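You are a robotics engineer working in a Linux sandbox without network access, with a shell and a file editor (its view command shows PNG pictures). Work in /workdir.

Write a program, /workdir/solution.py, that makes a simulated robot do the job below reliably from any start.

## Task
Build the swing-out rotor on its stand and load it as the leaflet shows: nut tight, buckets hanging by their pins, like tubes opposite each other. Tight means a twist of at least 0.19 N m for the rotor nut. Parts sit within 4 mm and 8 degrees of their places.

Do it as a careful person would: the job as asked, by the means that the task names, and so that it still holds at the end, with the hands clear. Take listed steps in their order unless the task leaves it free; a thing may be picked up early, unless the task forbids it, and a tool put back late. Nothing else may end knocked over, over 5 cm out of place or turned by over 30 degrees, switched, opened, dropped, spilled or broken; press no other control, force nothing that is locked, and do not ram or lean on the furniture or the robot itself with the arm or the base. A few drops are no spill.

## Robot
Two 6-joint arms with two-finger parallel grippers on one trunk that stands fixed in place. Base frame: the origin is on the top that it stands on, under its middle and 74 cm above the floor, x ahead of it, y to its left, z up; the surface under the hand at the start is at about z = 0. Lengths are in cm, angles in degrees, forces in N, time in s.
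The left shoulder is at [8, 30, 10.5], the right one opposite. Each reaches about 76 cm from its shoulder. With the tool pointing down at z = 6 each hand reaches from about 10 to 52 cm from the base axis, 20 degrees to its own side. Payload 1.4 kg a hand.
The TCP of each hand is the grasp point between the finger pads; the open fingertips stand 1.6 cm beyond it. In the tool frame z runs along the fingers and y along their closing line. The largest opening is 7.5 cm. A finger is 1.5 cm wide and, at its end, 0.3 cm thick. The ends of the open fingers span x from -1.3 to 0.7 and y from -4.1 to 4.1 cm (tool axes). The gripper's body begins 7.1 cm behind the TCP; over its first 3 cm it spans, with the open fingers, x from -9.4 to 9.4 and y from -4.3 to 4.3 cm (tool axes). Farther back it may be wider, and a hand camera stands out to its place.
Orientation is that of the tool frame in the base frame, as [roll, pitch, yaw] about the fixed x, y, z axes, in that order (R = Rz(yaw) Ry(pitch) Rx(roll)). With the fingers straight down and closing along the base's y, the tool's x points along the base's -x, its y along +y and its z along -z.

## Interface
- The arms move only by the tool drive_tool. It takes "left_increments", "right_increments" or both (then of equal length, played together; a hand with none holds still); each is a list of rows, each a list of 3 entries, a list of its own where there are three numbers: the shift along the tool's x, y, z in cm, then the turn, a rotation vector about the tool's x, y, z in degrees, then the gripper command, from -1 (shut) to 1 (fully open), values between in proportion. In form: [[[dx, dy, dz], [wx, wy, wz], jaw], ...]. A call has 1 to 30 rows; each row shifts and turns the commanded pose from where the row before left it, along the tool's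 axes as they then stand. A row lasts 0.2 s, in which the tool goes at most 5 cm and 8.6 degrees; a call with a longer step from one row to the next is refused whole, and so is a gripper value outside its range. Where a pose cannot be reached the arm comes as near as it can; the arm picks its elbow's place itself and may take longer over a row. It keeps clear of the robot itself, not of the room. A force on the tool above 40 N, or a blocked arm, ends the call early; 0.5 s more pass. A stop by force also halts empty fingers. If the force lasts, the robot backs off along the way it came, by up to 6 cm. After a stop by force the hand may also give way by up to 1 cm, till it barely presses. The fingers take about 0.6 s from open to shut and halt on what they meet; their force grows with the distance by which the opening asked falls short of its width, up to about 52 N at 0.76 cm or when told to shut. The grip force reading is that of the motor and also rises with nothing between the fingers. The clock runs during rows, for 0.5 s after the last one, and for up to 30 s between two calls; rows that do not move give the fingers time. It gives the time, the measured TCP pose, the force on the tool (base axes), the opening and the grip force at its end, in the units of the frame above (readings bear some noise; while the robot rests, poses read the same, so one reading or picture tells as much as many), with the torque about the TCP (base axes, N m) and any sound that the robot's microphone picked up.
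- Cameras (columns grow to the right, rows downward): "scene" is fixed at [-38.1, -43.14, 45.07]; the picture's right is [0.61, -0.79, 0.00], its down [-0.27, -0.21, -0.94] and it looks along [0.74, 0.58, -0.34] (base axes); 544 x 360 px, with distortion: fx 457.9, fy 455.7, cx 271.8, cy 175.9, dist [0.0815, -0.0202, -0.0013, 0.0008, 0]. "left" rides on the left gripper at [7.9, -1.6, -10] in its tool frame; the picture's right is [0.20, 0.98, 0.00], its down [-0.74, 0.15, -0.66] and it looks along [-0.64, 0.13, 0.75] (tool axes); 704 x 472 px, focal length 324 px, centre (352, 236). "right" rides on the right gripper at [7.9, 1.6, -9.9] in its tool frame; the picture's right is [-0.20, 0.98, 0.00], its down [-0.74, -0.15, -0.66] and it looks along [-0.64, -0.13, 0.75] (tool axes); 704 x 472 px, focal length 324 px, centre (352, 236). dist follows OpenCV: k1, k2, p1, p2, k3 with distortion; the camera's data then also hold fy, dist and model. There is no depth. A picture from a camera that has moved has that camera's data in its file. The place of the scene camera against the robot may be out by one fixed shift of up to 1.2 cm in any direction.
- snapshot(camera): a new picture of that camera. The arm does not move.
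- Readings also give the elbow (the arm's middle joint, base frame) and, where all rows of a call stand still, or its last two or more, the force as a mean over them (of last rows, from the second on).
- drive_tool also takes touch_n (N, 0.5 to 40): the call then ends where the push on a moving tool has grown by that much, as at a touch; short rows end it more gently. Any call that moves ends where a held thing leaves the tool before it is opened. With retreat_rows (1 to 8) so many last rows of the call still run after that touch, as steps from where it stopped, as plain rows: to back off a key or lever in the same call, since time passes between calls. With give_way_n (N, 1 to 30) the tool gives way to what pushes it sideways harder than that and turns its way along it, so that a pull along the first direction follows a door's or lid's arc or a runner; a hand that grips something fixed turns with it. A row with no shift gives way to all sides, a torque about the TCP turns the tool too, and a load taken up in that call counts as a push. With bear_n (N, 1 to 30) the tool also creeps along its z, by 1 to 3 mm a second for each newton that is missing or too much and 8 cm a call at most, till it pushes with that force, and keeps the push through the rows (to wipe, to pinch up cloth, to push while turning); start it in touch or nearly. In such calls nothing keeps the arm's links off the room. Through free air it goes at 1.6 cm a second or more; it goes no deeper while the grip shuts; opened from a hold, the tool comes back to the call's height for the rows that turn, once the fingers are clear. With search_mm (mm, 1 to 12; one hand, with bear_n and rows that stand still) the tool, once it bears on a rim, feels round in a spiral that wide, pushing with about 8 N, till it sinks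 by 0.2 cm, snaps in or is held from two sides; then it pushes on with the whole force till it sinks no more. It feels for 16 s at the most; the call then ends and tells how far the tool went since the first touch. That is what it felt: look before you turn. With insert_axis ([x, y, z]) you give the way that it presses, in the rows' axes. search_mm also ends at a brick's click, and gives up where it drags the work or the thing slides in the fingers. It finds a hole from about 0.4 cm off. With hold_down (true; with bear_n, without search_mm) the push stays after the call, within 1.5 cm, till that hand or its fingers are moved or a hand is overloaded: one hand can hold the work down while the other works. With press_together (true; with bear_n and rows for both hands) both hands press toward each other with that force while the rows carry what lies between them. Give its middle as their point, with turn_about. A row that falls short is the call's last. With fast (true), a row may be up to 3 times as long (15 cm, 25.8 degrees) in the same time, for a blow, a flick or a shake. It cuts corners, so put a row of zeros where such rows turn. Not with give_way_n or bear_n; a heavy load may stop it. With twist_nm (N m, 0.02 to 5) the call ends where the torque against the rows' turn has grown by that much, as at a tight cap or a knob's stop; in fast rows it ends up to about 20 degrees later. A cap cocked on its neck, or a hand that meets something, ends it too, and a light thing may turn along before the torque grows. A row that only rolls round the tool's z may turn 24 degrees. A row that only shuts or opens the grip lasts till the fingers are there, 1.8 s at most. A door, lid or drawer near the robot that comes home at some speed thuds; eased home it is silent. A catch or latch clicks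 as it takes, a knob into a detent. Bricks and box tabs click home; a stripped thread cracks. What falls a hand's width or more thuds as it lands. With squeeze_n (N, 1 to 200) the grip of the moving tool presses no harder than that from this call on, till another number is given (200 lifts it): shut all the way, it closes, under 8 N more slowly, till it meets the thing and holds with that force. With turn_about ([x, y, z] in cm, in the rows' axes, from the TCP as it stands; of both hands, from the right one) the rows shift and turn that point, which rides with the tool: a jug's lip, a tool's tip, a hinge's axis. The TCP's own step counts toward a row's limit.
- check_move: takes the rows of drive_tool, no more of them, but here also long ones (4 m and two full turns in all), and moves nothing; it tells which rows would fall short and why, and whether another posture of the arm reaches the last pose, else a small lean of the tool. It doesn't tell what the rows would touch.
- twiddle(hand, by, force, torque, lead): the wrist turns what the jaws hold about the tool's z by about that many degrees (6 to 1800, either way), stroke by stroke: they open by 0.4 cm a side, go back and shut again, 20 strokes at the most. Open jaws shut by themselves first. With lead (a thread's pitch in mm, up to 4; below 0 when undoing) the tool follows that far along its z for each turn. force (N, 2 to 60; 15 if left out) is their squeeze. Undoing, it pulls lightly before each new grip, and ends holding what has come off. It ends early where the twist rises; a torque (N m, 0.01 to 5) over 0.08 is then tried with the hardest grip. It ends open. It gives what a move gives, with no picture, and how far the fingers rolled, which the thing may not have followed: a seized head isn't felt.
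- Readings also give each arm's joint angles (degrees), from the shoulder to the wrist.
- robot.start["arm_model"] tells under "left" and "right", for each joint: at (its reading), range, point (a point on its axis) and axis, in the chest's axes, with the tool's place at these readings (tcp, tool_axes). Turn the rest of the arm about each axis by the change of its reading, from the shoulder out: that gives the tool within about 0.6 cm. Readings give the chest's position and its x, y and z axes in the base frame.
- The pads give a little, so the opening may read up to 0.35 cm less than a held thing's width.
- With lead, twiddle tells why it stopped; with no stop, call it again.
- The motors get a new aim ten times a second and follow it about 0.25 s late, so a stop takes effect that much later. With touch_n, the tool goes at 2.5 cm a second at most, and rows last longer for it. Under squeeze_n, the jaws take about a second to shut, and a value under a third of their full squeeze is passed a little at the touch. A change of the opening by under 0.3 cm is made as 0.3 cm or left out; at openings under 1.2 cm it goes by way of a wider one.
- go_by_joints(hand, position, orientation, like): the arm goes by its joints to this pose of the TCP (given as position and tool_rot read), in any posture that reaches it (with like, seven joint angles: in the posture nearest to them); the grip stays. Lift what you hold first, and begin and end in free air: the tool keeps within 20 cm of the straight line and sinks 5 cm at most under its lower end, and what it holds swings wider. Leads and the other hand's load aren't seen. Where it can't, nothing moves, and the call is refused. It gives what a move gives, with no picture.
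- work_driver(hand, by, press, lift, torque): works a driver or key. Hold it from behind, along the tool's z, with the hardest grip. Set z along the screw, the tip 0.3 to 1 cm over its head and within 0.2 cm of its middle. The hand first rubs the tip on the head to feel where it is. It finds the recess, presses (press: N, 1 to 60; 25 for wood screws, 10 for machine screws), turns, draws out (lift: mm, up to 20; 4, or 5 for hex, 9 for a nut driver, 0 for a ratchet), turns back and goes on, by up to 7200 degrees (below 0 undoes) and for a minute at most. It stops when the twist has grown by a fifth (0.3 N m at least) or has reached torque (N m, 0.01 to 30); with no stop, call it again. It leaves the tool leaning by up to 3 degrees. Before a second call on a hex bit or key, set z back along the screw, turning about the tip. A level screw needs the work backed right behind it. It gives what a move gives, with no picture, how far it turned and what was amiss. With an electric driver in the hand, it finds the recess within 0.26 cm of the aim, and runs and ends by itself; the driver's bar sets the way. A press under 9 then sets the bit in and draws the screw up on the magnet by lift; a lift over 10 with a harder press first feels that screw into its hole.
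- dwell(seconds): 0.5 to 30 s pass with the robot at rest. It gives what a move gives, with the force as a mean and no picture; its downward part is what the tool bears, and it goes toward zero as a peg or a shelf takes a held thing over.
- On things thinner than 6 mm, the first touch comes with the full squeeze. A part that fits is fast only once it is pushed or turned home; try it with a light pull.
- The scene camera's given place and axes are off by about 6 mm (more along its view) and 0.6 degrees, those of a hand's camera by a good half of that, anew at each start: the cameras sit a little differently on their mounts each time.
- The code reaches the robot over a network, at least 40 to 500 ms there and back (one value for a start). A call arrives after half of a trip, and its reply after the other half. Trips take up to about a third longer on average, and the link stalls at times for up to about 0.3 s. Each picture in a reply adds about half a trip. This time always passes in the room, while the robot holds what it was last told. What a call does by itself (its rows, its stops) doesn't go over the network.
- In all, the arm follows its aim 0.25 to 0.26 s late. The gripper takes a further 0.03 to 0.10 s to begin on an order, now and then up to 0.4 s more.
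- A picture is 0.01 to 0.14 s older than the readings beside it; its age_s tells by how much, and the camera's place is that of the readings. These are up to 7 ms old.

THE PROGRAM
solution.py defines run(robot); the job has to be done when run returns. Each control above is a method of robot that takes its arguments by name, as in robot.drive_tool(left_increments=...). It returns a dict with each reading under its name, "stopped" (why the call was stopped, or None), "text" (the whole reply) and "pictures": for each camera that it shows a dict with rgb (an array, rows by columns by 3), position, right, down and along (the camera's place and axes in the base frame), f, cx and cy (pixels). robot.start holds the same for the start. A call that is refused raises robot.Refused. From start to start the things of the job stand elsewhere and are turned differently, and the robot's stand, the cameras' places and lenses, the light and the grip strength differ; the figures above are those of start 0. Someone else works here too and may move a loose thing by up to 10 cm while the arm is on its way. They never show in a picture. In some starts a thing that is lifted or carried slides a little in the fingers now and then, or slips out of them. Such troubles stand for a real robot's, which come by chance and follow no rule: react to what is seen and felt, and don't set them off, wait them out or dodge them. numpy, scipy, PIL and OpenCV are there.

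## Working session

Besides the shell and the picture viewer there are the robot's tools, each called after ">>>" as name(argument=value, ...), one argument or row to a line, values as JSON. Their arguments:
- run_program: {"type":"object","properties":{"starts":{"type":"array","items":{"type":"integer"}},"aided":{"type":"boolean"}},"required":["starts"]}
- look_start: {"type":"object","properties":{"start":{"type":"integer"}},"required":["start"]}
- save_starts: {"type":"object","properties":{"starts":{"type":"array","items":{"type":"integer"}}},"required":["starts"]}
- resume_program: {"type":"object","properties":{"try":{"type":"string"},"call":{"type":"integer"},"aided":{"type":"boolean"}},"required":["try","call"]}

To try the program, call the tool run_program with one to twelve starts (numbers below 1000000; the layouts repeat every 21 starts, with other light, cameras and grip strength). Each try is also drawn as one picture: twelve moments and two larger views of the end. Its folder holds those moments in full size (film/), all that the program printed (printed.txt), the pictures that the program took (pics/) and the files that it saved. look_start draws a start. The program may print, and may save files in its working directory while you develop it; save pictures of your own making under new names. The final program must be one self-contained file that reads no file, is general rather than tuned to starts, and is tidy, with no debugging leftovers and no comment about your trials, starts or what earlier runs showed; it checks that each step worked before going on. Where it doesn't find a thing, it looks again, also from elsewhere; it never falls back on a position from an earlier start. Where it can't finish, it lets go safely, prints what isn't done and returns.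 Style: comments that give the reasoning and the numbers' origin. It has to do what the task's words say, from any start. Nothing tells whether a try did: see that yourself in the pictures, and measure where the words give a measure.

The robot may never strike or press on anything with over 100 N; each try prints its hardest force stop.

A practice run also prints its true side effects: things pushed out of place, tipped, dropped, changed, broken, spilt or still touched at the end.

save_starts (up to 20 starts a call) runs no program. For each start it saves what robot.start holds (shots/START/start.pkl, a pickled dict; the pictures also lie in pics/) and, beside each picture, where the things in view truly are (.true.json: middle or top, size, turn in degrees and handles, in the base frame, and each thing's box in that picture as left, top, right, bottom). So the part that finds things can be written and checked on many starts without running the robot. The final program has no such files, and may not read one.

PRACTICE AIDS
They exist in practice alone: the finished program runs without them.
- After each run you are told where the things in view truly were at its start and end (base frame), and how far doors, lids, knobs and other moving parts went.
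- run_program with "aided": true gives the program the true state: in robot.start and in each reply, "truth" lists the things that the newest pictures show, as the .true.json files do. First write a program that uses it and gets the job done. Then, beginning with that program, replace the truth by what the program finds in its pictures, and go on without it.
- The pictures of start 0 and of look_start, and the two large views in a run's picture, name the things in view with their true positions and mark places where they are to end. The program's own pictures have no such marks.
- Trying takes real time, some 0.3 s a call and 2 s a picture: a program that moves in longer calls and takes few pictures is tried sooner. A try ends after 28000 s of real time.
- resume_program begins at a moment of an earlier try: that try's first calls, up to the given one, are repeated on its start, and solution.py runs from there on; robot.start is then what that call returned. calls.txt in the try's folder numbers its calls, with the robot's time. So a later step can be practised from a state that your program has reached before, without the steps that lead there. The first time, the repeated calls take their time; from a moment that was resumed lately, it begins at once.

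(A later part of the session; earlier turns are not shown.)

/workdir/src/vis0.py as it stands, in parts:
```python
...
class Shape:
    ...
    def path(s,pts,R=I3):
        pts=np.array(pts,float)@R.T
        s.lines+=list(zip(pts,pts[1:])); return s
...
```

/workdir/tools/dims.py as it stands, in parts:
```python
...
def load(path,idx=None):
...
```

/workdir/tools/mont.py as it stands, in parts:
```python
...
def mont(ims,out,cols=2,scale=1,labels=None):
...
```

```bash
cd /workdir; ls; ls src tools runs; cat src/a_base.py; cat src/e_kin.py
```

```text
old
pics
runs
shots
solution.py
src
start0
tools
runs:
002_start1
003_start9
004_start9
005_start9
006_start9
007_start21
007_start22
007_start23
007_start24
007_start25
007_start26
007_start27
007_start28
007_start29
007_start30
007_start31

src:
a_base.py
e_kin.py
kin0.py
vis0.py

tools:
boxpose.py
dims.json
dims.py
fing.py
layouts.py
mont.py
"""Builds the swing-out rotor on its stand and loads it.

The leaflet's order: collar, rotor, washer, nut (tight), four buckets, four sleeves, four tubes
with like tubes opposite each other.

The arms' readings are some degrees off, and the fits are a fraction of a millimetre wide, so all
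is measured by the hand cameras: models of the parts are fitted to the edges in each picture, and
one Kalman filter keeps the places of the parts together with the errors of both arms. A held part
and its seat are measured in the same picture, where most of what is left of those errors cancels.

Lengths are in cm and angles in degrees. A pose is a 4 x 4 matrix in the base frame; a part's own
frame has its origin in the middle of its underside.
"""
import itertools
import math

import cv2
import numpy as np
from scipy.spatial.transform import Rotation

EYE3 = np.eye(3)
EX, EY, EZ = EYE3
inv = np.linalg.inv


def norm(v):
    return np.linalg.norm(v, axis=-1)


def unit(v):
    return v / (norm(v)[..., None] + 1e-12)


def wrap(angle, period=360.0):
    return (angle + period / 2) % period - period / 2


def rot(vector):
    """The matrix of a rotation vector."""
    return Rotation.from_rotvec(vector, degrees=True).as_matrix()


def rotvec(matrix):
    return Rotation.from_matrix(matrix[..., :3, :3]).as_rotvec(degrees=True)


def pose(place=(0, 0, 0), axes=EYE3):
    place, axes = np.asarray(place, float), np.asarray(axes, float)
    out = np.zeros(np.broadcast_shapes(place.shape[:-1], axes.shape[:-2]) + (4, 4))
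    out[..., :3, :3], out[..., :3, 3], out[..., 3, 3] = axes, place, 1
    return out


def upright(place, yaw=0.0):
    return pose(place, rot(yaw * EZ))


def raised(frame, height):
    return pose(np.multiply.outer(height, EZ)) @ frame


def about(point, vector):
    """The motion that turns by a rotation vector about a point."""
    turn = rot(vector)
    return pose(point - turn @ point, turn)


def carry(frame, points):
    """Points given in a frame (or in each of several), in the frame's parent."""
    points = np.asarray(points, float)
    if frame.ndim == 2:
        return points @ frame[:3, :3].T + frame[:3, 3]
    return points @ frame[:, :3, :3].transpose(0, 2, 1) + frame[:, None, :3, 3]


def nudged(frame, step, pivot):
    """A pose shifted by step[:3] and turned by step[3:] about the pivot."""
    return pose(step[:3]) @ about(pivot, step[3:]) @ frame


def step_between(old, new, pivot):
    """The step that nudged() needs to get from one pose to the other."""
    motion = new @ inv(old)
    return np.r_[carry(motion, pivot) - pivot, rotvec(motion)]


def lever(arm):
    """Turns a step about one point into the same step about a point that lies `arm` from it."""
    out = np.eye(6)
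    out[:3, 3:] = np.cross(EYE3, arm).T * math.pi / 180
    return out


def yaw_of(frame):
    return math.degrees(math.atan2(frame[1, 0], frame[0, 0]))


def tilt_of(frame):
    return math.degrees(math.acos(np.clip(frame[2, 2], -1, 1)))


def heading(yaw):
    yaw = np.radians(yaw)
    return np.stack([np.cos(yaw), np.sin(yaw), 0 * yaw], -1)


def hand_axes(yaw, pitch):
    """Tool axes with a level closing line and the fingers `pitch` ahead of straight down."""
    yaw, pitch = np.broadcast_arrays(yaw, np.radians(pitch))
    ahead, sin, cos = heading(yaw), np.sin(pitch)[..., None], np.cos(pitch)[..., None]
    return np.stack([-cos * ahead - sin * EZ, heading(yaw + 90), sin * ahead - cos * EZ], -1)


def hand_angles(frame):
    """Yaw and pitch of a tool pose, as hand_axes() takes them."""
    yaw = math.degrees(math.atan2(-frame[0, 1], frame[1, 1]))
    return yaw, math.degrees(math.atan2(frame[:3, 2] @ heading(yaw), -frame[2, 2]))


class Trouble(Exception):
    """A step did not work; it may be tried again."""


class Linkage:
    """An arm's geometry, from the robot's own arm model."""

    def __init__(self, start, side):
        model = start["arm_model"][side]
        real = [0, 1, 3, 4, 5, 6]  # the third of the seven joints is a dummy
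        point = np.array(model["point"])[real] + start["chest position"]
        axis = np.array(model["axis"])[real]
        reach = np.linalg.lstsq(np.c_[axis[4], -axis[5]], point[5] - point[4], rcond=None)[0][0]
        wrist = point[4] + reach * axis[4]  # where the last two axes meet
        tcp = np.array(model["tcp"]) + start["chest position"]
        tool_axes = np.array(model["tool_axes"])
        self.base = np.r_[point[0, :2], point[1, 2]]
        self.shoulder_out = norm(point[1] - self.base)
        self.upper, self.fore, self.neck = norm(np.diff([*point[1:4], wrist], axis=0))
        self.wrist_in_tool = tool_axes @ (wrist - tcp)
        self.zero = self.sign = 0
        self.zero, self.sign = np.zeros(6), np.ones(6)
        angles, _, axes = self.solve(pose(tcp, tool_axes.T)[None])
        self.sign = np.sign((axes[0] * axis).sum(1))
        self.zero = np.array(model["at"])[real] - self.sign * angles[0]
        self.range = np.array(model["range"])[real]

    def solve(self, tools):
        """For each tool pose, elbow up: joint angles, a point on each joint's axis, the axes."""
        along = tools[:, :3, 2]
        wrist = carry(tools, [self.wrist_in_tool])[:, 0]
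        swing = np.degrees(np.arctan2(*(wrist - self.base).T[1::-1]))
        out, side = heading(swing), heading(swing + 90)
        lean = (along * side).sum(1)
        neck = unit(along - lean[:, None] * side)
        shoulder, knuckle = self.base + self.shoulder_out * out, wrist - self.neck * neck
        span = norm(knuckle - shoulder)

        def from_vertical(v):
            return np.arctan2((v * out).sum(1), v[:, 2]) % (2 * math.pi)

        def corner(a, b, opposite):
            return np.arccos(np.clip((a * a + b * b - opposite * opposite) / (2 * a * b), -1, 1))

        lift = from_vertical(knuckle - shoulder) - corner(self.upper, span, self.fore)
        bend = math.pi - corner(self.upper, self.fore, span)
        elbow = shoulder + self.upper * (np.sin(lift)[:, None] * out + np.cos(lift)[:, None] * EZ)
        cross = np.cross(neck, side)
        roll = np.arctan2((np.cross(-cross, tools[:, :3, 0]) * along).sum(1),
                          -(cross * tools[:, :3, 0]).sum(1))
        angles = np.degrees([np.radians(swing), lift, bend, from_vertical(neck) - lift - bend,
                             np.arcsin(np.clip(lean, -1, 1)), roll]).T
        points = np.stack([self.base + 0 * out, shoulder, elbow, knuckle, wrist, wrist], 1)
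        axes = np.stack([EZ + 0 * out, side, side, side, cross, along], 1)
        return self.zero + self.sign * wrap(angles), points, axes

    def leeway(self, tools):
        """Degrees left to the nearest joint limit or to a straight elbow, and the joints' places."""
        angles, points, _ = self.solve(tools)
        left = np.minimum(angles - self.range[:, 0], self.range[:, 1] - angles).min(1)
        bend = self.sign[2] * (angles[:, 2] - self.zero[2])
        # Near a straight elbow 4 degrees of bend give as little room as 1 does elsewhere.
        return np.minimum(left, (bend - 12) / 4), points
```

```bash
cd /workdir; cat src/vis0.py; cat /tmp/main.py
```

```text
import cv2
I3=np.eye(3)
def rz(deg):
    c,s=math.cos(math.radians(deg)),math.sin(math.radians(deg)); return np.array([[c,-s,0],[s,c,0],[0,0,1.]])
class Shape:
    def __init__(s): s.rings=[];s.walls=[];s.lines=[];s.cyls=[];s.boxes=[]
    def lathe(s,prof,R=I3,t=(0,0,0),rings=None):
        t=np.array(t,float)
        for i,(r,z) in enumerate(prof):
            if rings is None or i in rings: s.rings.append((r,z,R,t))
        for (r0,z0),(r1,z1) in zip(prof,prof[1:]):
            if z1-z0>0.05 and z1-z0>0.3*abs(r1-r0): s.walls.append((r0,z0,r1,z1,R,t))
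            if z1>z0: s.cyls.append((min(r0,r1),z0,z1,R,t))
        return s
    def ring(s,r,z): s.rings.append((r,z,I3,np.zeros(3))); return s
    def path(s,pts,R=I3):
        pts=np.array(pts,float)@R.T
        s.lines+=list(zip(pts,pts[1:])); return s
    def box(s,lo,hi,R=I3,edges=True):
        lo,hi=np.array(lo,float),np.array(hi,float)
        s.boxes.append((lo,hi,R))
        if edges:
            for z in (lo[2],hi[2]): s.path([(lo[0],lo[1],z),(hi[0],lo[1],z),(hi[0],hi[1],z),(lo[0],hi[1],z),(lo[0],lo[1],z)],R)
            for x in(lo[0],hi[0]):
                for y in(lo[1],hi[1]): s.path([(x,y,lo[2]),(x,y,hi[2])],R)
        return s
    def edges(s,eye,step,counts=None):
        P=[];T=[];C=[];it=iter(counts) if counts is not None else None
        def cnt(L,m):
            n=next(it) if it else max(m,int(L/step)); C.append(n); return n
        for r,z,R,t in s.rings:
            n=cnt(2*np.pi*r,12);a=np.arange(n)*2*np.pi/n;c,sn=np.cos(a),np.sin(a)
            P.append(np.c_[r*c,r*sn,0*a+z]@R.T+t);T.append(np.c_[-sn,c,0*a]@R.T)
        for r0,z0,r1,z1,R,t in s.walls:
            e=(eye-t)@R;k=(r1-r0)/(z1-z0);q=(r0+k*(e[2]-z0))/max(math.hypot(e[0],e[1]),1e-6)
            n=cnt(z1-z0,2)
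            if abs(q)>=1: q=0.999*np.sign(q)
            for sg in(1,-1):
                a=math.atan2(e[1],e[0])+sg*math.acos(q);u=np.array([math.cos(a),math.sin(a),0])
                A=R@(r0*u+[0,0,z0])+t;B=R@(r1*u+[0,0,z1])+t
                P.append(A+np.outer((np.arange(n)+.5)/n,B-A));T.append(np.tile((B-A)/np.linalg.norm(B-A),(n,1)))
        for A,B in s.lines:
            L=np.linalg.norm(B-A);n=cnt(L,1)
            P.append(A+np.outer((np.arange(n)+.5)/n,B-A));T.append(np.tile((B-A)/L,(n,1)))
        return np.vstack(P),np.vstack(T),C
    def hides(s,P,eye,m=-0.02):
        hid=np.zeros(len(P),bool);D=eye-P
        def slab(p,d,lo,hi):
            d=np.where(abs(d)<1e-9,1e-9,d);a,b=(lo-p)/d,(hi-p)/d
            return np.minimum(a,b),np.maximum(a,b)
        for r,z0,z1,R,t in s.cyls:
            p=(P-t)@R;d=D@R
            A=d[:,0]**2+d[:,1]**2+1e-12;B=p[:,0]*d[:,0]+p[:,1]*d[:,1];C=p[:,0]**2+p[:,1]**2-(r+m)**2
            q=B*B-A*C;sq=np.sqrt(np.maximum(q,0));a,b=slab(p[:,2],d[:,2],z0-m,z1+m)
            hid|=(q>0)&(np.maximum(np.maximum(a,(-B-sq)/A),0)<np.minimum(np.minimum(b,(-B+sq)/A),1))
        for lo,hi,R in s.boxes:
            a,b=slab(P@R,D@R,lo-m,hi+m)
            hid|=np.maximum(a.max(1),0)<np.minimum(b.min(1),1)
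        return hid
def project(P,R,t,f=323.9):
    c=(P-t)@R; return c[:,:2]/np.maximum(c[:,2:],0.1)*f+[351.5,235.5]
def prep(rgb): return cv2.GaussianBlur(np.sqrt(rgb.astype(np.float32)*255),(0,0),0.7)
def search(img,uv,n,k,floor=3.0):
    o=np.arange(-k-1,k+1.01,0.5,dtype=np.float32);tn=np.c_[-n[:,1],n[:,0]]
    prof=0
    for a in(-1.2,0,1.2):
        q=(uv[:,None]+a*tn[:,None]+o[None,:,None]*n[:,None]).astype(np.float32)
        prof=prof+cv2.remap(img,q[...,0],q[...,1],cv2.INTER_CUBIC,borderMode=cv2.BORDER_REPLICATE)/3
    g=np.sqrt(((prof[:,2:]-prof[:,:-2])**2).mean(2));o=o[1:-1]
    a,b,c=g[:,:-2],g[:,1:-1],g[:,2:];o=o[1:-1]
    peak=(b>=a)&(b>c)&(b>floor)
    off=o+0.25*(a-c)/np.minimum(a-2*b+c,-1e-6)
    sc=np.where(peak,np.sqrt(b)*np.exp(-0.5*(o/(0.6*k))**2),0)
    j=sc.argmax(1);i=np.arange(len(uv))
    return off[i,j],np.where(peak[i,j],b[i,j],0)
import pickle
def run(robot):
    log=[]
    for side,near,far in(('left',(15,65,100,-35,-85),(-45,-12,22,55)),('right',(-15,35,85),(45,10,-22))):
        K=Linkage(robot.start,side)
        st={'aim':pose(robot.start[side+'_position'],Rotation.from_euler('xyz',robot.start[side+'_tool_rot'],degrees=True).as_matrix())}
        def par(T):
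            d=T[:3,3]-K.base;az=math.degrees(math.atan2(d[1],d[0]));y,p=hand_angles(T);return np.array([az,math.hypot(*d[:2]),T[2,3],wrap(y-az),p])
        def go(*goals):
            rows=[]
            for g in goals:
                a=par(st['aim']);g=np.array(g,float);n=int(max(abs(g-a)/[6,3,3,6,5]))+1
                for u in np.arange(1,n+1)/n:
                    v=a+(g-a)*u;T=pose(K.base*[1,1,0]+v[1]*heading(v[0])+v[2]*EZ,hand_axes(v[0]+v[3],v[4]));d=inv(st['aim'])@T
                    rows.append([d[:3,3].tolist(),rotvec(d).tolist(),1.0]);st['aim']=T
            for i in range(0,len(rows),30):
                r=robot.drive_tool(**{side+'_increments':rows[i:i+30]})
                if r['stopped']:print(side,goals,r['stopped'])
            return r
        def shot(g):
            r=go(g);s=robot.snapshot(camera=side);s['read']={k:v for k,v in r.items() if k!='pictures'};s['cam']=side;log.append(s)
        a=par(st['aim']);go([a[0],a[1],16,a[3],8],[a[0],24,19,0,12])
        for az in near: shot([az,20,17,0,5])
        go([az,22,22,0,18])
        for az in far: shot([az,28,25,0,25])
        go([50 if side=='left' else -50,22,24,0,22])
    pickle.dump((robot.start,log),open('log.pkl','wb'))
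```

```bash
cd /workdir; cat tools/dims.py | head -120; cat tools/fing.py; cat tools/mont.py
```

```text
exec(open('/workdir/src/kin0.py').read());exec(open('/workdir/src/vis0.py').read())
import sys,json,os;sys.path.append('/workdir/tools')
from mont import mont
D=dict(sb=1.45,sf=1.4,so=1.05,bb=1.8,bh=2.6,bi=1.6,pz=6.2,pr=0.3,ci=1.15,wi=0.5,ni=0.45,st1=0.9,sr2=5.7,st2=1.4,cr=2.2,cz0=1.7,cz1=3.0,pr_=1.2,pz1=6.7,sq=0.7,sz=10.1,sr=0.4,
 pl=3.3,pt=1.0,hr=1.8,hs=0.75,ai=2.15,ao=2.75,at=1.0,s0=5.9,s1=6.9,lt=1.5,ch=1.1,tr=0.83)
if os.path.exists('/workdir/tools/dims.json'): D.update(json.load(open('/workdir/tools/dims.json')))
def shapes(d):
    g=type('G',(),d);S={}
    S['tube sleeve']=Shape().lathe([(g.sb,0.2),(g.sb,8.6-g.sf),(1.8,8.6-g.sf),(1.8,8.6)],rings=(2,3)).ring(g.so,8.6)
    b=Shape().lathe([(g.bb,0.1),(g.bb,8-g.bh),(2,8-g.bh),(2,8)],rings=(0,2,3)).ring(g.bi,8)
    for sg in(1,-1): b.lathe([(g.pr,2.0),(g.pr,2.9)],R=rpy([90*sg,0,0]),t=(0,0,g.pz),rings=(1,))
    S['swing bucket']=b
    S['collar']=Shape().lathe([(1.7,0),(1.7,1.2)]).ring(g.ci,1.2)
    S['thick washer']=Shape().lathe([(1.5,0),(1.5,.8)]).ring(g.wi,.8)
    S['rotor nut']=Shape().lathe([(1.56,0),(1.56,1.8)]).ring(g.ni,1.8)
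    S['rotor stand']=Shape().lathe([(6.2,0),(6.2,g.st1),(g.sr2,g.st2),(g.cr,g.cz0),(g.pr_,g.cz1),(g.pr_,g.pz1)],rings=(0,1,2,3,5)).box((-g.sq,-g.sq,g.pz1),(g.sq,g.sq,g.sz)).lathe([(g.sr,g.sz),(g.sr,12.4)],rings=())
    r=Shape().lathe([(g.hr,g.pt),(g.hr,2.6)],rings=(1,)).box((-g.pl,-g.pl,0),(g.pl,g.pl,g.pt),edges=False)
    for k in range(4):
        R=rz(90*k)
        r.path([(g.hs,-g.hs,2.6),(g.hs,g.hs,2.6)],R).path([(g.pl,-1.9,g.pt),(g.pl,1.9,g.pt)],R)
        for lo,hi in((g.ai,g.ao),(-g.ao,-g.ai)):
            r.box((g.pl,lo,0),(g.s0,hi,g.at),R).box((g.s1,lo,0),(7.7,hi,g.lt),R)
    S['rotor']=r
    S['red tube']=S['yellow tube']=Shape().lathe([(1.08,11.9-g.ch),(1.08,11.9)]).lathe([(g.tr,6.6),(g.tr,11.9-g.ch)],rings=())
    return S
def fingermask(side,gap):
    m=np.zeros((472,704),np.uint8)
    if gap>7: pts=[(110,55),(160,20),(170,0),(595,0),(590,30),(635,135),(615,170),(487,265),(448,305),(436,300),(476,78),(365,70),(350,103),(295,103),(283,250),(268,274),(255,268),(150,140)]
    else: pts=[(110,55),(170,0),(595,0),(635,135),(448,305),(255,290),(150,140)]
    pts=np.array(pts)
    if side=='right': pts[:,0]=703-pts[:,0]
    cv2.fillPoly(m,[pts],1); return cv2.dilate(m,np.ones((9,9)))[::-1,::-1]>0
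def campose(p): return Rot.from_matrix(np.array([p['right'],p['down'],p['along']]).T).as_matrix(),np.array(p['position'])
class Im:
    def __init__(s,e,things):
        s.side=e['cam'];p=e['pictures'][s.side];s.rgb=p['rgb'];s.img=prep(s.rgb);s.R0,s.t0=campose(p);s.R,s.t=s.R0.copy(),s.t0.copy();s.read=e['read']
        s.mask=fingermask(s.side,e['read'][s.side+'_finger_gap']);s.things=things
    def samples(s,S):
        s.sel=[];out=[]
        objs=[(x['name'],rz(x['yaw']),np.array([*x['centre'][:2],x['foot_top_z'][0]])) for x in s.things if x['name'] in S]
        for i,(n,R,t) in enumerate(objs):
            dist=np.linalg.norm(t-s.t)
            if dist>45 or (t-s.t)@s.R[:,2]<2: continue
            P,T,C=S[n].edges((s.t-t)@R,dist/324*4);ok=~S[n].hides(P,(s.t-t)@R);P=P@R.T+t;T=T@R.T
            for j,(n2,R2,t2) in enumerate(objs):
                if j!=i: ok&=~S[n2].hides((P-t2)@R2,(s.t-t2)@R2,0.1)
            uv=project(P,s.R,s.t);ok&=(uv>3).all(1)&(uv<[700,468]).all(1)&((P-s.t)@s.R[:,2]>2)
            q=np.clip(uv.round().astype(int),0,[703,471]);ok&=~s.mask[q[:,1],q[:,0]]
            if ok.sum()<10: continue
            d=project(P+0.01*T,s.R,s.t)-uv;d/=np.linalg.norm(d,axis=1)[:,None]+1e-9
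            s.sel.append((n,R,t,C,ok));out.append(np.c_[P,uv,-d[:,1],d[:,0]][ok])
        o=np.vstack(out);s.P,s.uv,s.n=o[:,:3],o[:,3:5],o[:,5:]
    def pts(s,S): return np.vstack([(S[n].edges((s.t-t)@R,1,C)[0]@R.T+t)[ok] for n,R,t,C,ok in s.sel])
    def jac(s):
        J=[]
        for k in range(6):
            x=np.zeros(6);x[k]=1e-3
            J.append(((project(s.P,rv(x[3:]/30)@s.R,s.t+x[:3])-s.uv)*s.n).sum(1)/1e-3)
        return np.array(J).T
    def move(s,x): s.R=rv(x[3:]/30)@s.R;s.t=s.t+x[:3]
    def fit(s,S,ks=(14,14,10,10,7,5,4,3,3,2)):
        for k in ks:
            s.samples(S);off,g=search(s.img,s.uv,s.n,k,2.0);J=s.jac();x=np.zeros(6)
            for it in range(6):
                w=np.minimum(g/8,1)/(1+((off-J@x)/(0.25*k))**2)
                x=np.linalg.solve(J.T@(J*w[:,None])+0.3*np.eye(6),J.T@(w*off))
            s.move(x)
        s.q=np.mean((g>0)&(abs(off-J@x)<1));return s.q
    def coarse(s,S):
        gx,gy=[cv2.Sobel(cv2.GaussianBlur(s.img,(0,0),1.5),-1,a,1-a)/8 for a in(1,0)]
        G=np.minimum(np.sqrt((gx**2+gy**2).mean(2)),6);G=cv2.GaussianBlur(G,(0,0),2);G[s.mask]=G[~s.mask].mean()
        s.samples(S);tcp=np.array(s.read[s.side+'_position']);c=[]
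        for a in np.arange(-7,7.1,1):
          for b in np.arange(-7,7.1,1):
            for cc in np.arange(-7,7.1,1):
                dR=rv(np.radians([a,b,cc]));R=dR@s.R0;t=tcp+dR@(s.t0-tcp)
                uv=project(s.P[::2],R,t);q=np.clip(uv.round().astype(int),0,[703,471]);c.append((G[q[:,1],q[:,0]].mean(),a,b,cc))
        c.sort(reverse=True);best=None
        for _,a,b,cc in c[:30:6]:
            dR=rv(np.radians([a,b,cc]));s.R=dR@s.R0;s.t=tcp+dR@(s.t0-tcp);q=s.fit(S)
            if best is None or q>best[0]: best=(q,s.R,s.t)
        s.q,s.R,s.t=best
    def draw(s,S,sc=1):
        s.samples(S);im=cv2.resize(s.rgb,None,fx=sc,fy=sc,interpolation=cv2.INTER_CUBIC)
        for u in s.uv: cv2.circle(im,(int((u[0]+.5)*sc),int((u[1]+.5)*sc)),0 if sc<2 else 1,(255,0,255),-1)
        return im[::-1,::-1]
    def report(s,i):
        tcp=np.array(s.read[s.side+'_position']);dR=s.R@s.R0.T
        print(i,s.side,len(s.P),'q %.2f'%s.q,'dtcp',(s.t+dR@(tcp-s.t0)-tcp).round(2),'rot',np.degrees(logR(dR)).round(1),'q',np.array(s.read[s.side+'_joint angles'])[[0,1,3,4,5,6]].round())
def load(path,idx=None):
    log=pickle.load(open(path,'rb'));ims={}
    for i,e in enumerate(log):
        if idx is not None and i not in idx: continue
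        th=list(e['truth'])
        for e2 in log[i::-1]+log[i:]:
            th+=[x for x in e2['truth'] if not any(y['name']==x['name'] and np.linalg.norm(np.subtract(x['centre'],y['centre']))<2 for y in th)]
        ims[i]=Im(e,th)
    return ims
if __name__=='__main__':
    ims=load('/workdir/runs/004_start9/log.pkl',range(25));S=shapes(D)
    for i,m in ims.items(): m.coarse(S);m.report(i)
    pickle.dump({i:(m.R,m.t) for i,m in ims.items()},open('/tmp/poses.pkl','wb'))
    mont([ims[i].draw(S) for i in(1,4,10,17)],'/workdir/pics/a.png')
import sys;sys.path.append('/workdir/tools')
from dims import *
np.set_printoptions(suppress=True,linewidth=200,precision=3)
log=pickle.load(open('/workdir/runs/004_start9/log.pkl','rb'))
V=[]
def mount(d,p,s):
    R=rpy(d[s+'_tool_rot']);Rc,t=campose(p);return R.T@Rc,R.T@(t-d[s+'_position'])
for st in range(20):
    d=pickle.load(open(f'/workdir/shots/{st}/start.pkl','rb'))
    for s in('left','right'): V.append(dict(key=(st,s),side=s,gap=7.5,rgb=d['pictures'][s]['rgb'],m=mount(d,d['pictures'][s],s)))
M={}
for s in('left','right'):
    M[s]=(Rot.from_matrix([v['m'][0] for v in V if v['side']==s]).mean().as_matrix(),np.median([v['m'][1] for v in V if v['side']==s],0))
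    print(s,M[s][1],np.degrees(logR(M[s][0])))
for i in(12,13,14,6,22,24): V.append(dict(key=(9,log[i]['cam']),side=log[i]['cam'],gap=log[i]['read'][log[i]['cam']+'_finger_gap'],rgb=list(log[i]['pictures'].values())[0]['rgb']))
def back(u,v,y):
    R,t=M['left'];d=R@[(703-u-351.5)/323.9,(471-v-235.5)/323.9,1];return t+d*(y-t[1])/d[1]
def tri(a,b,dy):
    R,t=M['left'];A=[];B=[]
    for (u,v),o in((a,np.array([0,dy,0])),(b,0)):
        d=R@[(703-u-351.5)/323.9,(471-v-235.5)/323.9,1];d/=np.linalg.norm(d);N=I3-np.outer(d,d);A.append(N);B.append(N@(t-o))
    return np.linalg.lstsq(np.vstack(A),np.concatenate(B),rcond=None)[0]
if __name__=='__main__':
    for n,a,b in(('shoulder in',(533,127),(364,109)),('shoulder out',(627,137),(449,116)),('knee2',(609,165),(443,146)),('knee1',(481,259),(369,241)),('tip',(447,298),(353,281))): print(n,tri(a,b,-3.75))
    for n,a,b in(('L knee1',(235,222),(334,237)),('L knee2',(160,140),(281,151)),('L tip',(265,266),(350,281))): print(n,tri(a,b,3.75))
    for uv in((271,265),(277,248),(287,100),(264,266),(190,88)): print(uv,back(*uv,3.75))
import pickle,sys,cv2,numpy as np
def mont(ims,out,cols=2,scale=1,labels=None):
    ims=[np.ascontiguousarray(i) for i in ims]
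    if scale!=1: ims=[cv2.resize(i,None,fx=scale,fy=scale,interpolation=cv2.INTER_AREA if scale<1 else cv2.INTER_CUBIC) for i in ims]
    h=max(i.shape[0] for i in ims);w=max(i.shape[1] for i in ims)
    M=np.zeros((h*((len(ims)+cols-1)//cols),w*cols,3),np.uint8)
    for k,i in enumerate(ims):
        y,x=k//cols*h,k%cols*w
        M[y:y+i.shape[0],x:x+i.shape[1]]=i[...,::-1] if i.ndim==3 else i[...,None]
        if labels is not None: cv2.putText(M,str(labels[k]),(x+4,y+16),0,0.55,(0,255,255),1,cv2.LINE_AA)
    cv2.imwrite(out,M)
if __name__=='__main__':
    log=pickle.load(open(sys.argv[1],'rb')); idx=[int(a) for a in sys.argv[2].split(',')]
    mont([list(log[i]['pictures'].values())[0]['rgb'][::-1,::-1] for i in idx],'/workdir/pics/a.png',labels=idx)
```

View /workdir/start0/pics/000_scene.png

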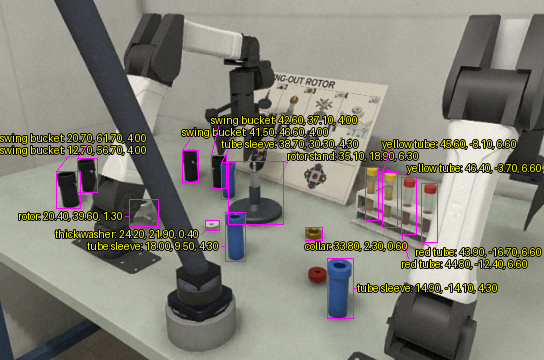

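View /workdir/start0/pics/000_left.png

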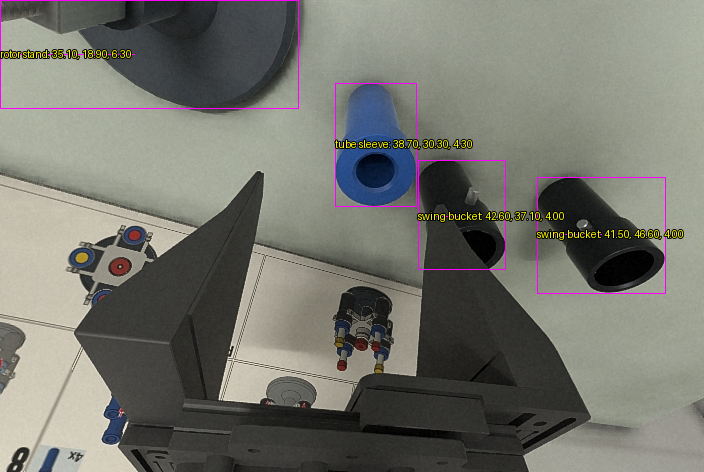

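```bash
cd /workdir; cat tools/dims.json; echo; python3 - <<'E'
import pickle,numpy as np,cv2
d=pickle.load(open('shots/0/start.pkl','rb'))
print(d['arm_model']['left']['range'],d['arm_model']['left']['at']); print(list(d.keys())); print({k:v for k,v in d['pictures']['left'].items() if k!='rgb'})
for s in (21,24,27):
    st,log=pickle.load(open(f'runs/007_start{s}/log.pkl','rb'))
    out=[]
    for e in log:
        L=np.log(cv2.GaussianBlur(e['pictures'][e['cam']]['rgb'].astype('f'),(0,0),1.2)+4)[:120,150:550].reshape(-1,3)
        out.append('%s %.3f %.3f %.2f'%(e['cam'][0],np.median(L[:,0]-L[:,1]),np.median(L[:,2]-L[:,1]),np.median(L[:,1])))
    print(s,' | '.join(out))
print([t for t in st.get('truth',[])][:2]); print(set(t['name'] for e in log for t in e['truth']))
E
```

```text
{"sb": 1.4634295829035433, "sf": 1.3485436557411827, "so": 0.8635597046717184, "bb": 1.753861465273524, "bh": 2.686957850886461, "bi": 1.6279723610017633, "pz": 5.803781836781647, "pr": 0.290416079800101, "ci": 1.1165457426560543, "wi": 0.41892117141330204, "ni": 0.3912493376029395, "st1": 1.2093554462561058, "sr2": 5.79553995530773, "st2": 1.625360215078995, "cr": 2.40517016703311, "cz0": 1.6412055480461656, "cz1": 2.8865905294135024, "pr_": 1.2799700703409649, "pz1": 6.649489541160127, "sq": 0.6701949862261702, "sz": 10.251489702946891, "sr": 0.3732464258493437, "pl": 3.6074769403614697, "pt": 1.1775285150358858, "hr": 1.718637190238422, "hs": 0.7251989828152279, "ai": 2.096351139540588, "ao": 2.812486814469027, "at": 1.15593751104668, "s0": 5.895144034284487, "s1": 6.832322521997854, "lt": 1.1631460838478371, "ch": 1.2123424938502536, "tr": 0.7425086748287296}
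[[-148.0, 173.0], [-88.0, 118.0], [0.0, 0.0], [2.0, 175.0], [-88.0, 88.0], [2.0, 178.0], [-118.0, 118.0]] [0.49, 25.26, 0.0, 76.63, 79.15, 89.57, 0.59]
['stopped', 'text', 'time_s', 'left_position', 'left_tool_rot', 'left_contact_force', 'left_ft_torque', 'left_finger_gap', 'left_grip_force', 'left_joint angles', 'left_elbow', 'right_position', 'right_tool_rot', 'right_contact_force', 'right_ft_torque', 'right_finger_gap', 'right_grip_force', 'right_joint angles', 'right_elbow', 'chest position', 'chest axes', 'pictures', 'arm_model']
{'position': array([31.92, 27.98, 21.33]), 'right': array([-0.2035,  0.9791, -0.0043]), 'down': array([0.7498, 0.1587, 0.6423]), 'along': array([ 0.6295,  0.1274, -0.7664]), 'f': 323.9, 'cx': 352.0, 'cy': 236.0, 'age_s': 0.047}
21 l 0.018 -0.102 4.95 | l 0.015 -0.103 5.17 | l 0.016 -0.102 5.15 | l 0.017 -0.105 5.12 | l 0.019 -0.105 5.20 | l 0.017 -0.108 5.07 | l 0.016 -0.108 5.12 | l 0.019 -0.113 5.00 | l 0.016 -0.109 5.03 | r -0.097 -0.053 5.02 | r -0.097 -0.051 5.11 | r -0.097 -0.039 5.13 | r -0.097 -0.048 5.09 | r -0.095 -0.052 5.06 | r -0.096 -0.056 5.12
24 l -0.006 -0.078 4.76 | l -0.008 -0.081 5.01 | l -0.008 -0.076 5.12 | l -0.005 -0.077 5.03 | l -0.004 -0.078 5.13 | l -0.009 -0.073 4.93 | l -0.006 -0.081 4.99 | l -0.004 -0.094 4.92 | l -0.007 -0.083 5.07 | r -0.024 -0.096 5.00 | r -0.026 -0.086 5.05 | r -0.026 -0.084 5.04 | r -0.026 -0.079 4.83 | r -0.025 -0.091 5.07 | r -0.025 -0.096 4.92
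27 l -0.017 -0.084 4.95 | l -0.017 -0.083 5.21 | l -0.016 -0.083 5.23 | l -0.015 -0.083 5.19 | l -0.014 -0.080 5.12 | l -0.016 -0.085 5.11 | l -0.016 -0.089 5.12 | l -0.016 -0.092 5.06 | l -0.019 -0.088 5.07 | r -0.029 -0.084 5.05 | r -0.029 -0.081 5.16 | r -0.028 -0.078 5.17 | r -0.027 -0.080 5.08 | r -0.028 -0.082 5.17 | r -0.028 -0.089 5.00
[{'name': 'rotor stand', 'centre': [33.0, 17.5, 6.3], 'size': [12.4, 12.4, 12.5], 'yaw': 26.0, 'tilt': 0, 'foot_top_z': [0.0, 12.5]}, {'name': 'collar', 'centre': [18.4, 24.1, 0.6], 'size': [3.4, 3.4, 1.2], 'yaw': 73.0, 'tilt': 0, 'foot_top_z': [0.0, 1.2]}]
{'red tube', 'tube sleeve', 'rotor nut', 'yellow tube', 'rotor stand', 'collar', 'rotor', 'thick washer', 'swing bucket'}
```

```bash
cd /workdir; python3 - <<'E'
import sys;sys.path.append('tools')
from mont import mont
import pickle
st,log=pickle.load(open('runs/007_start24/log.pkl','rb'))
mont([log[i]['pictures'][log[i]['cam']]['rgb'][::-1,::-1] for i in (0,3,6,10)],'pics/a.png')
E
```

```text
(no output)
```

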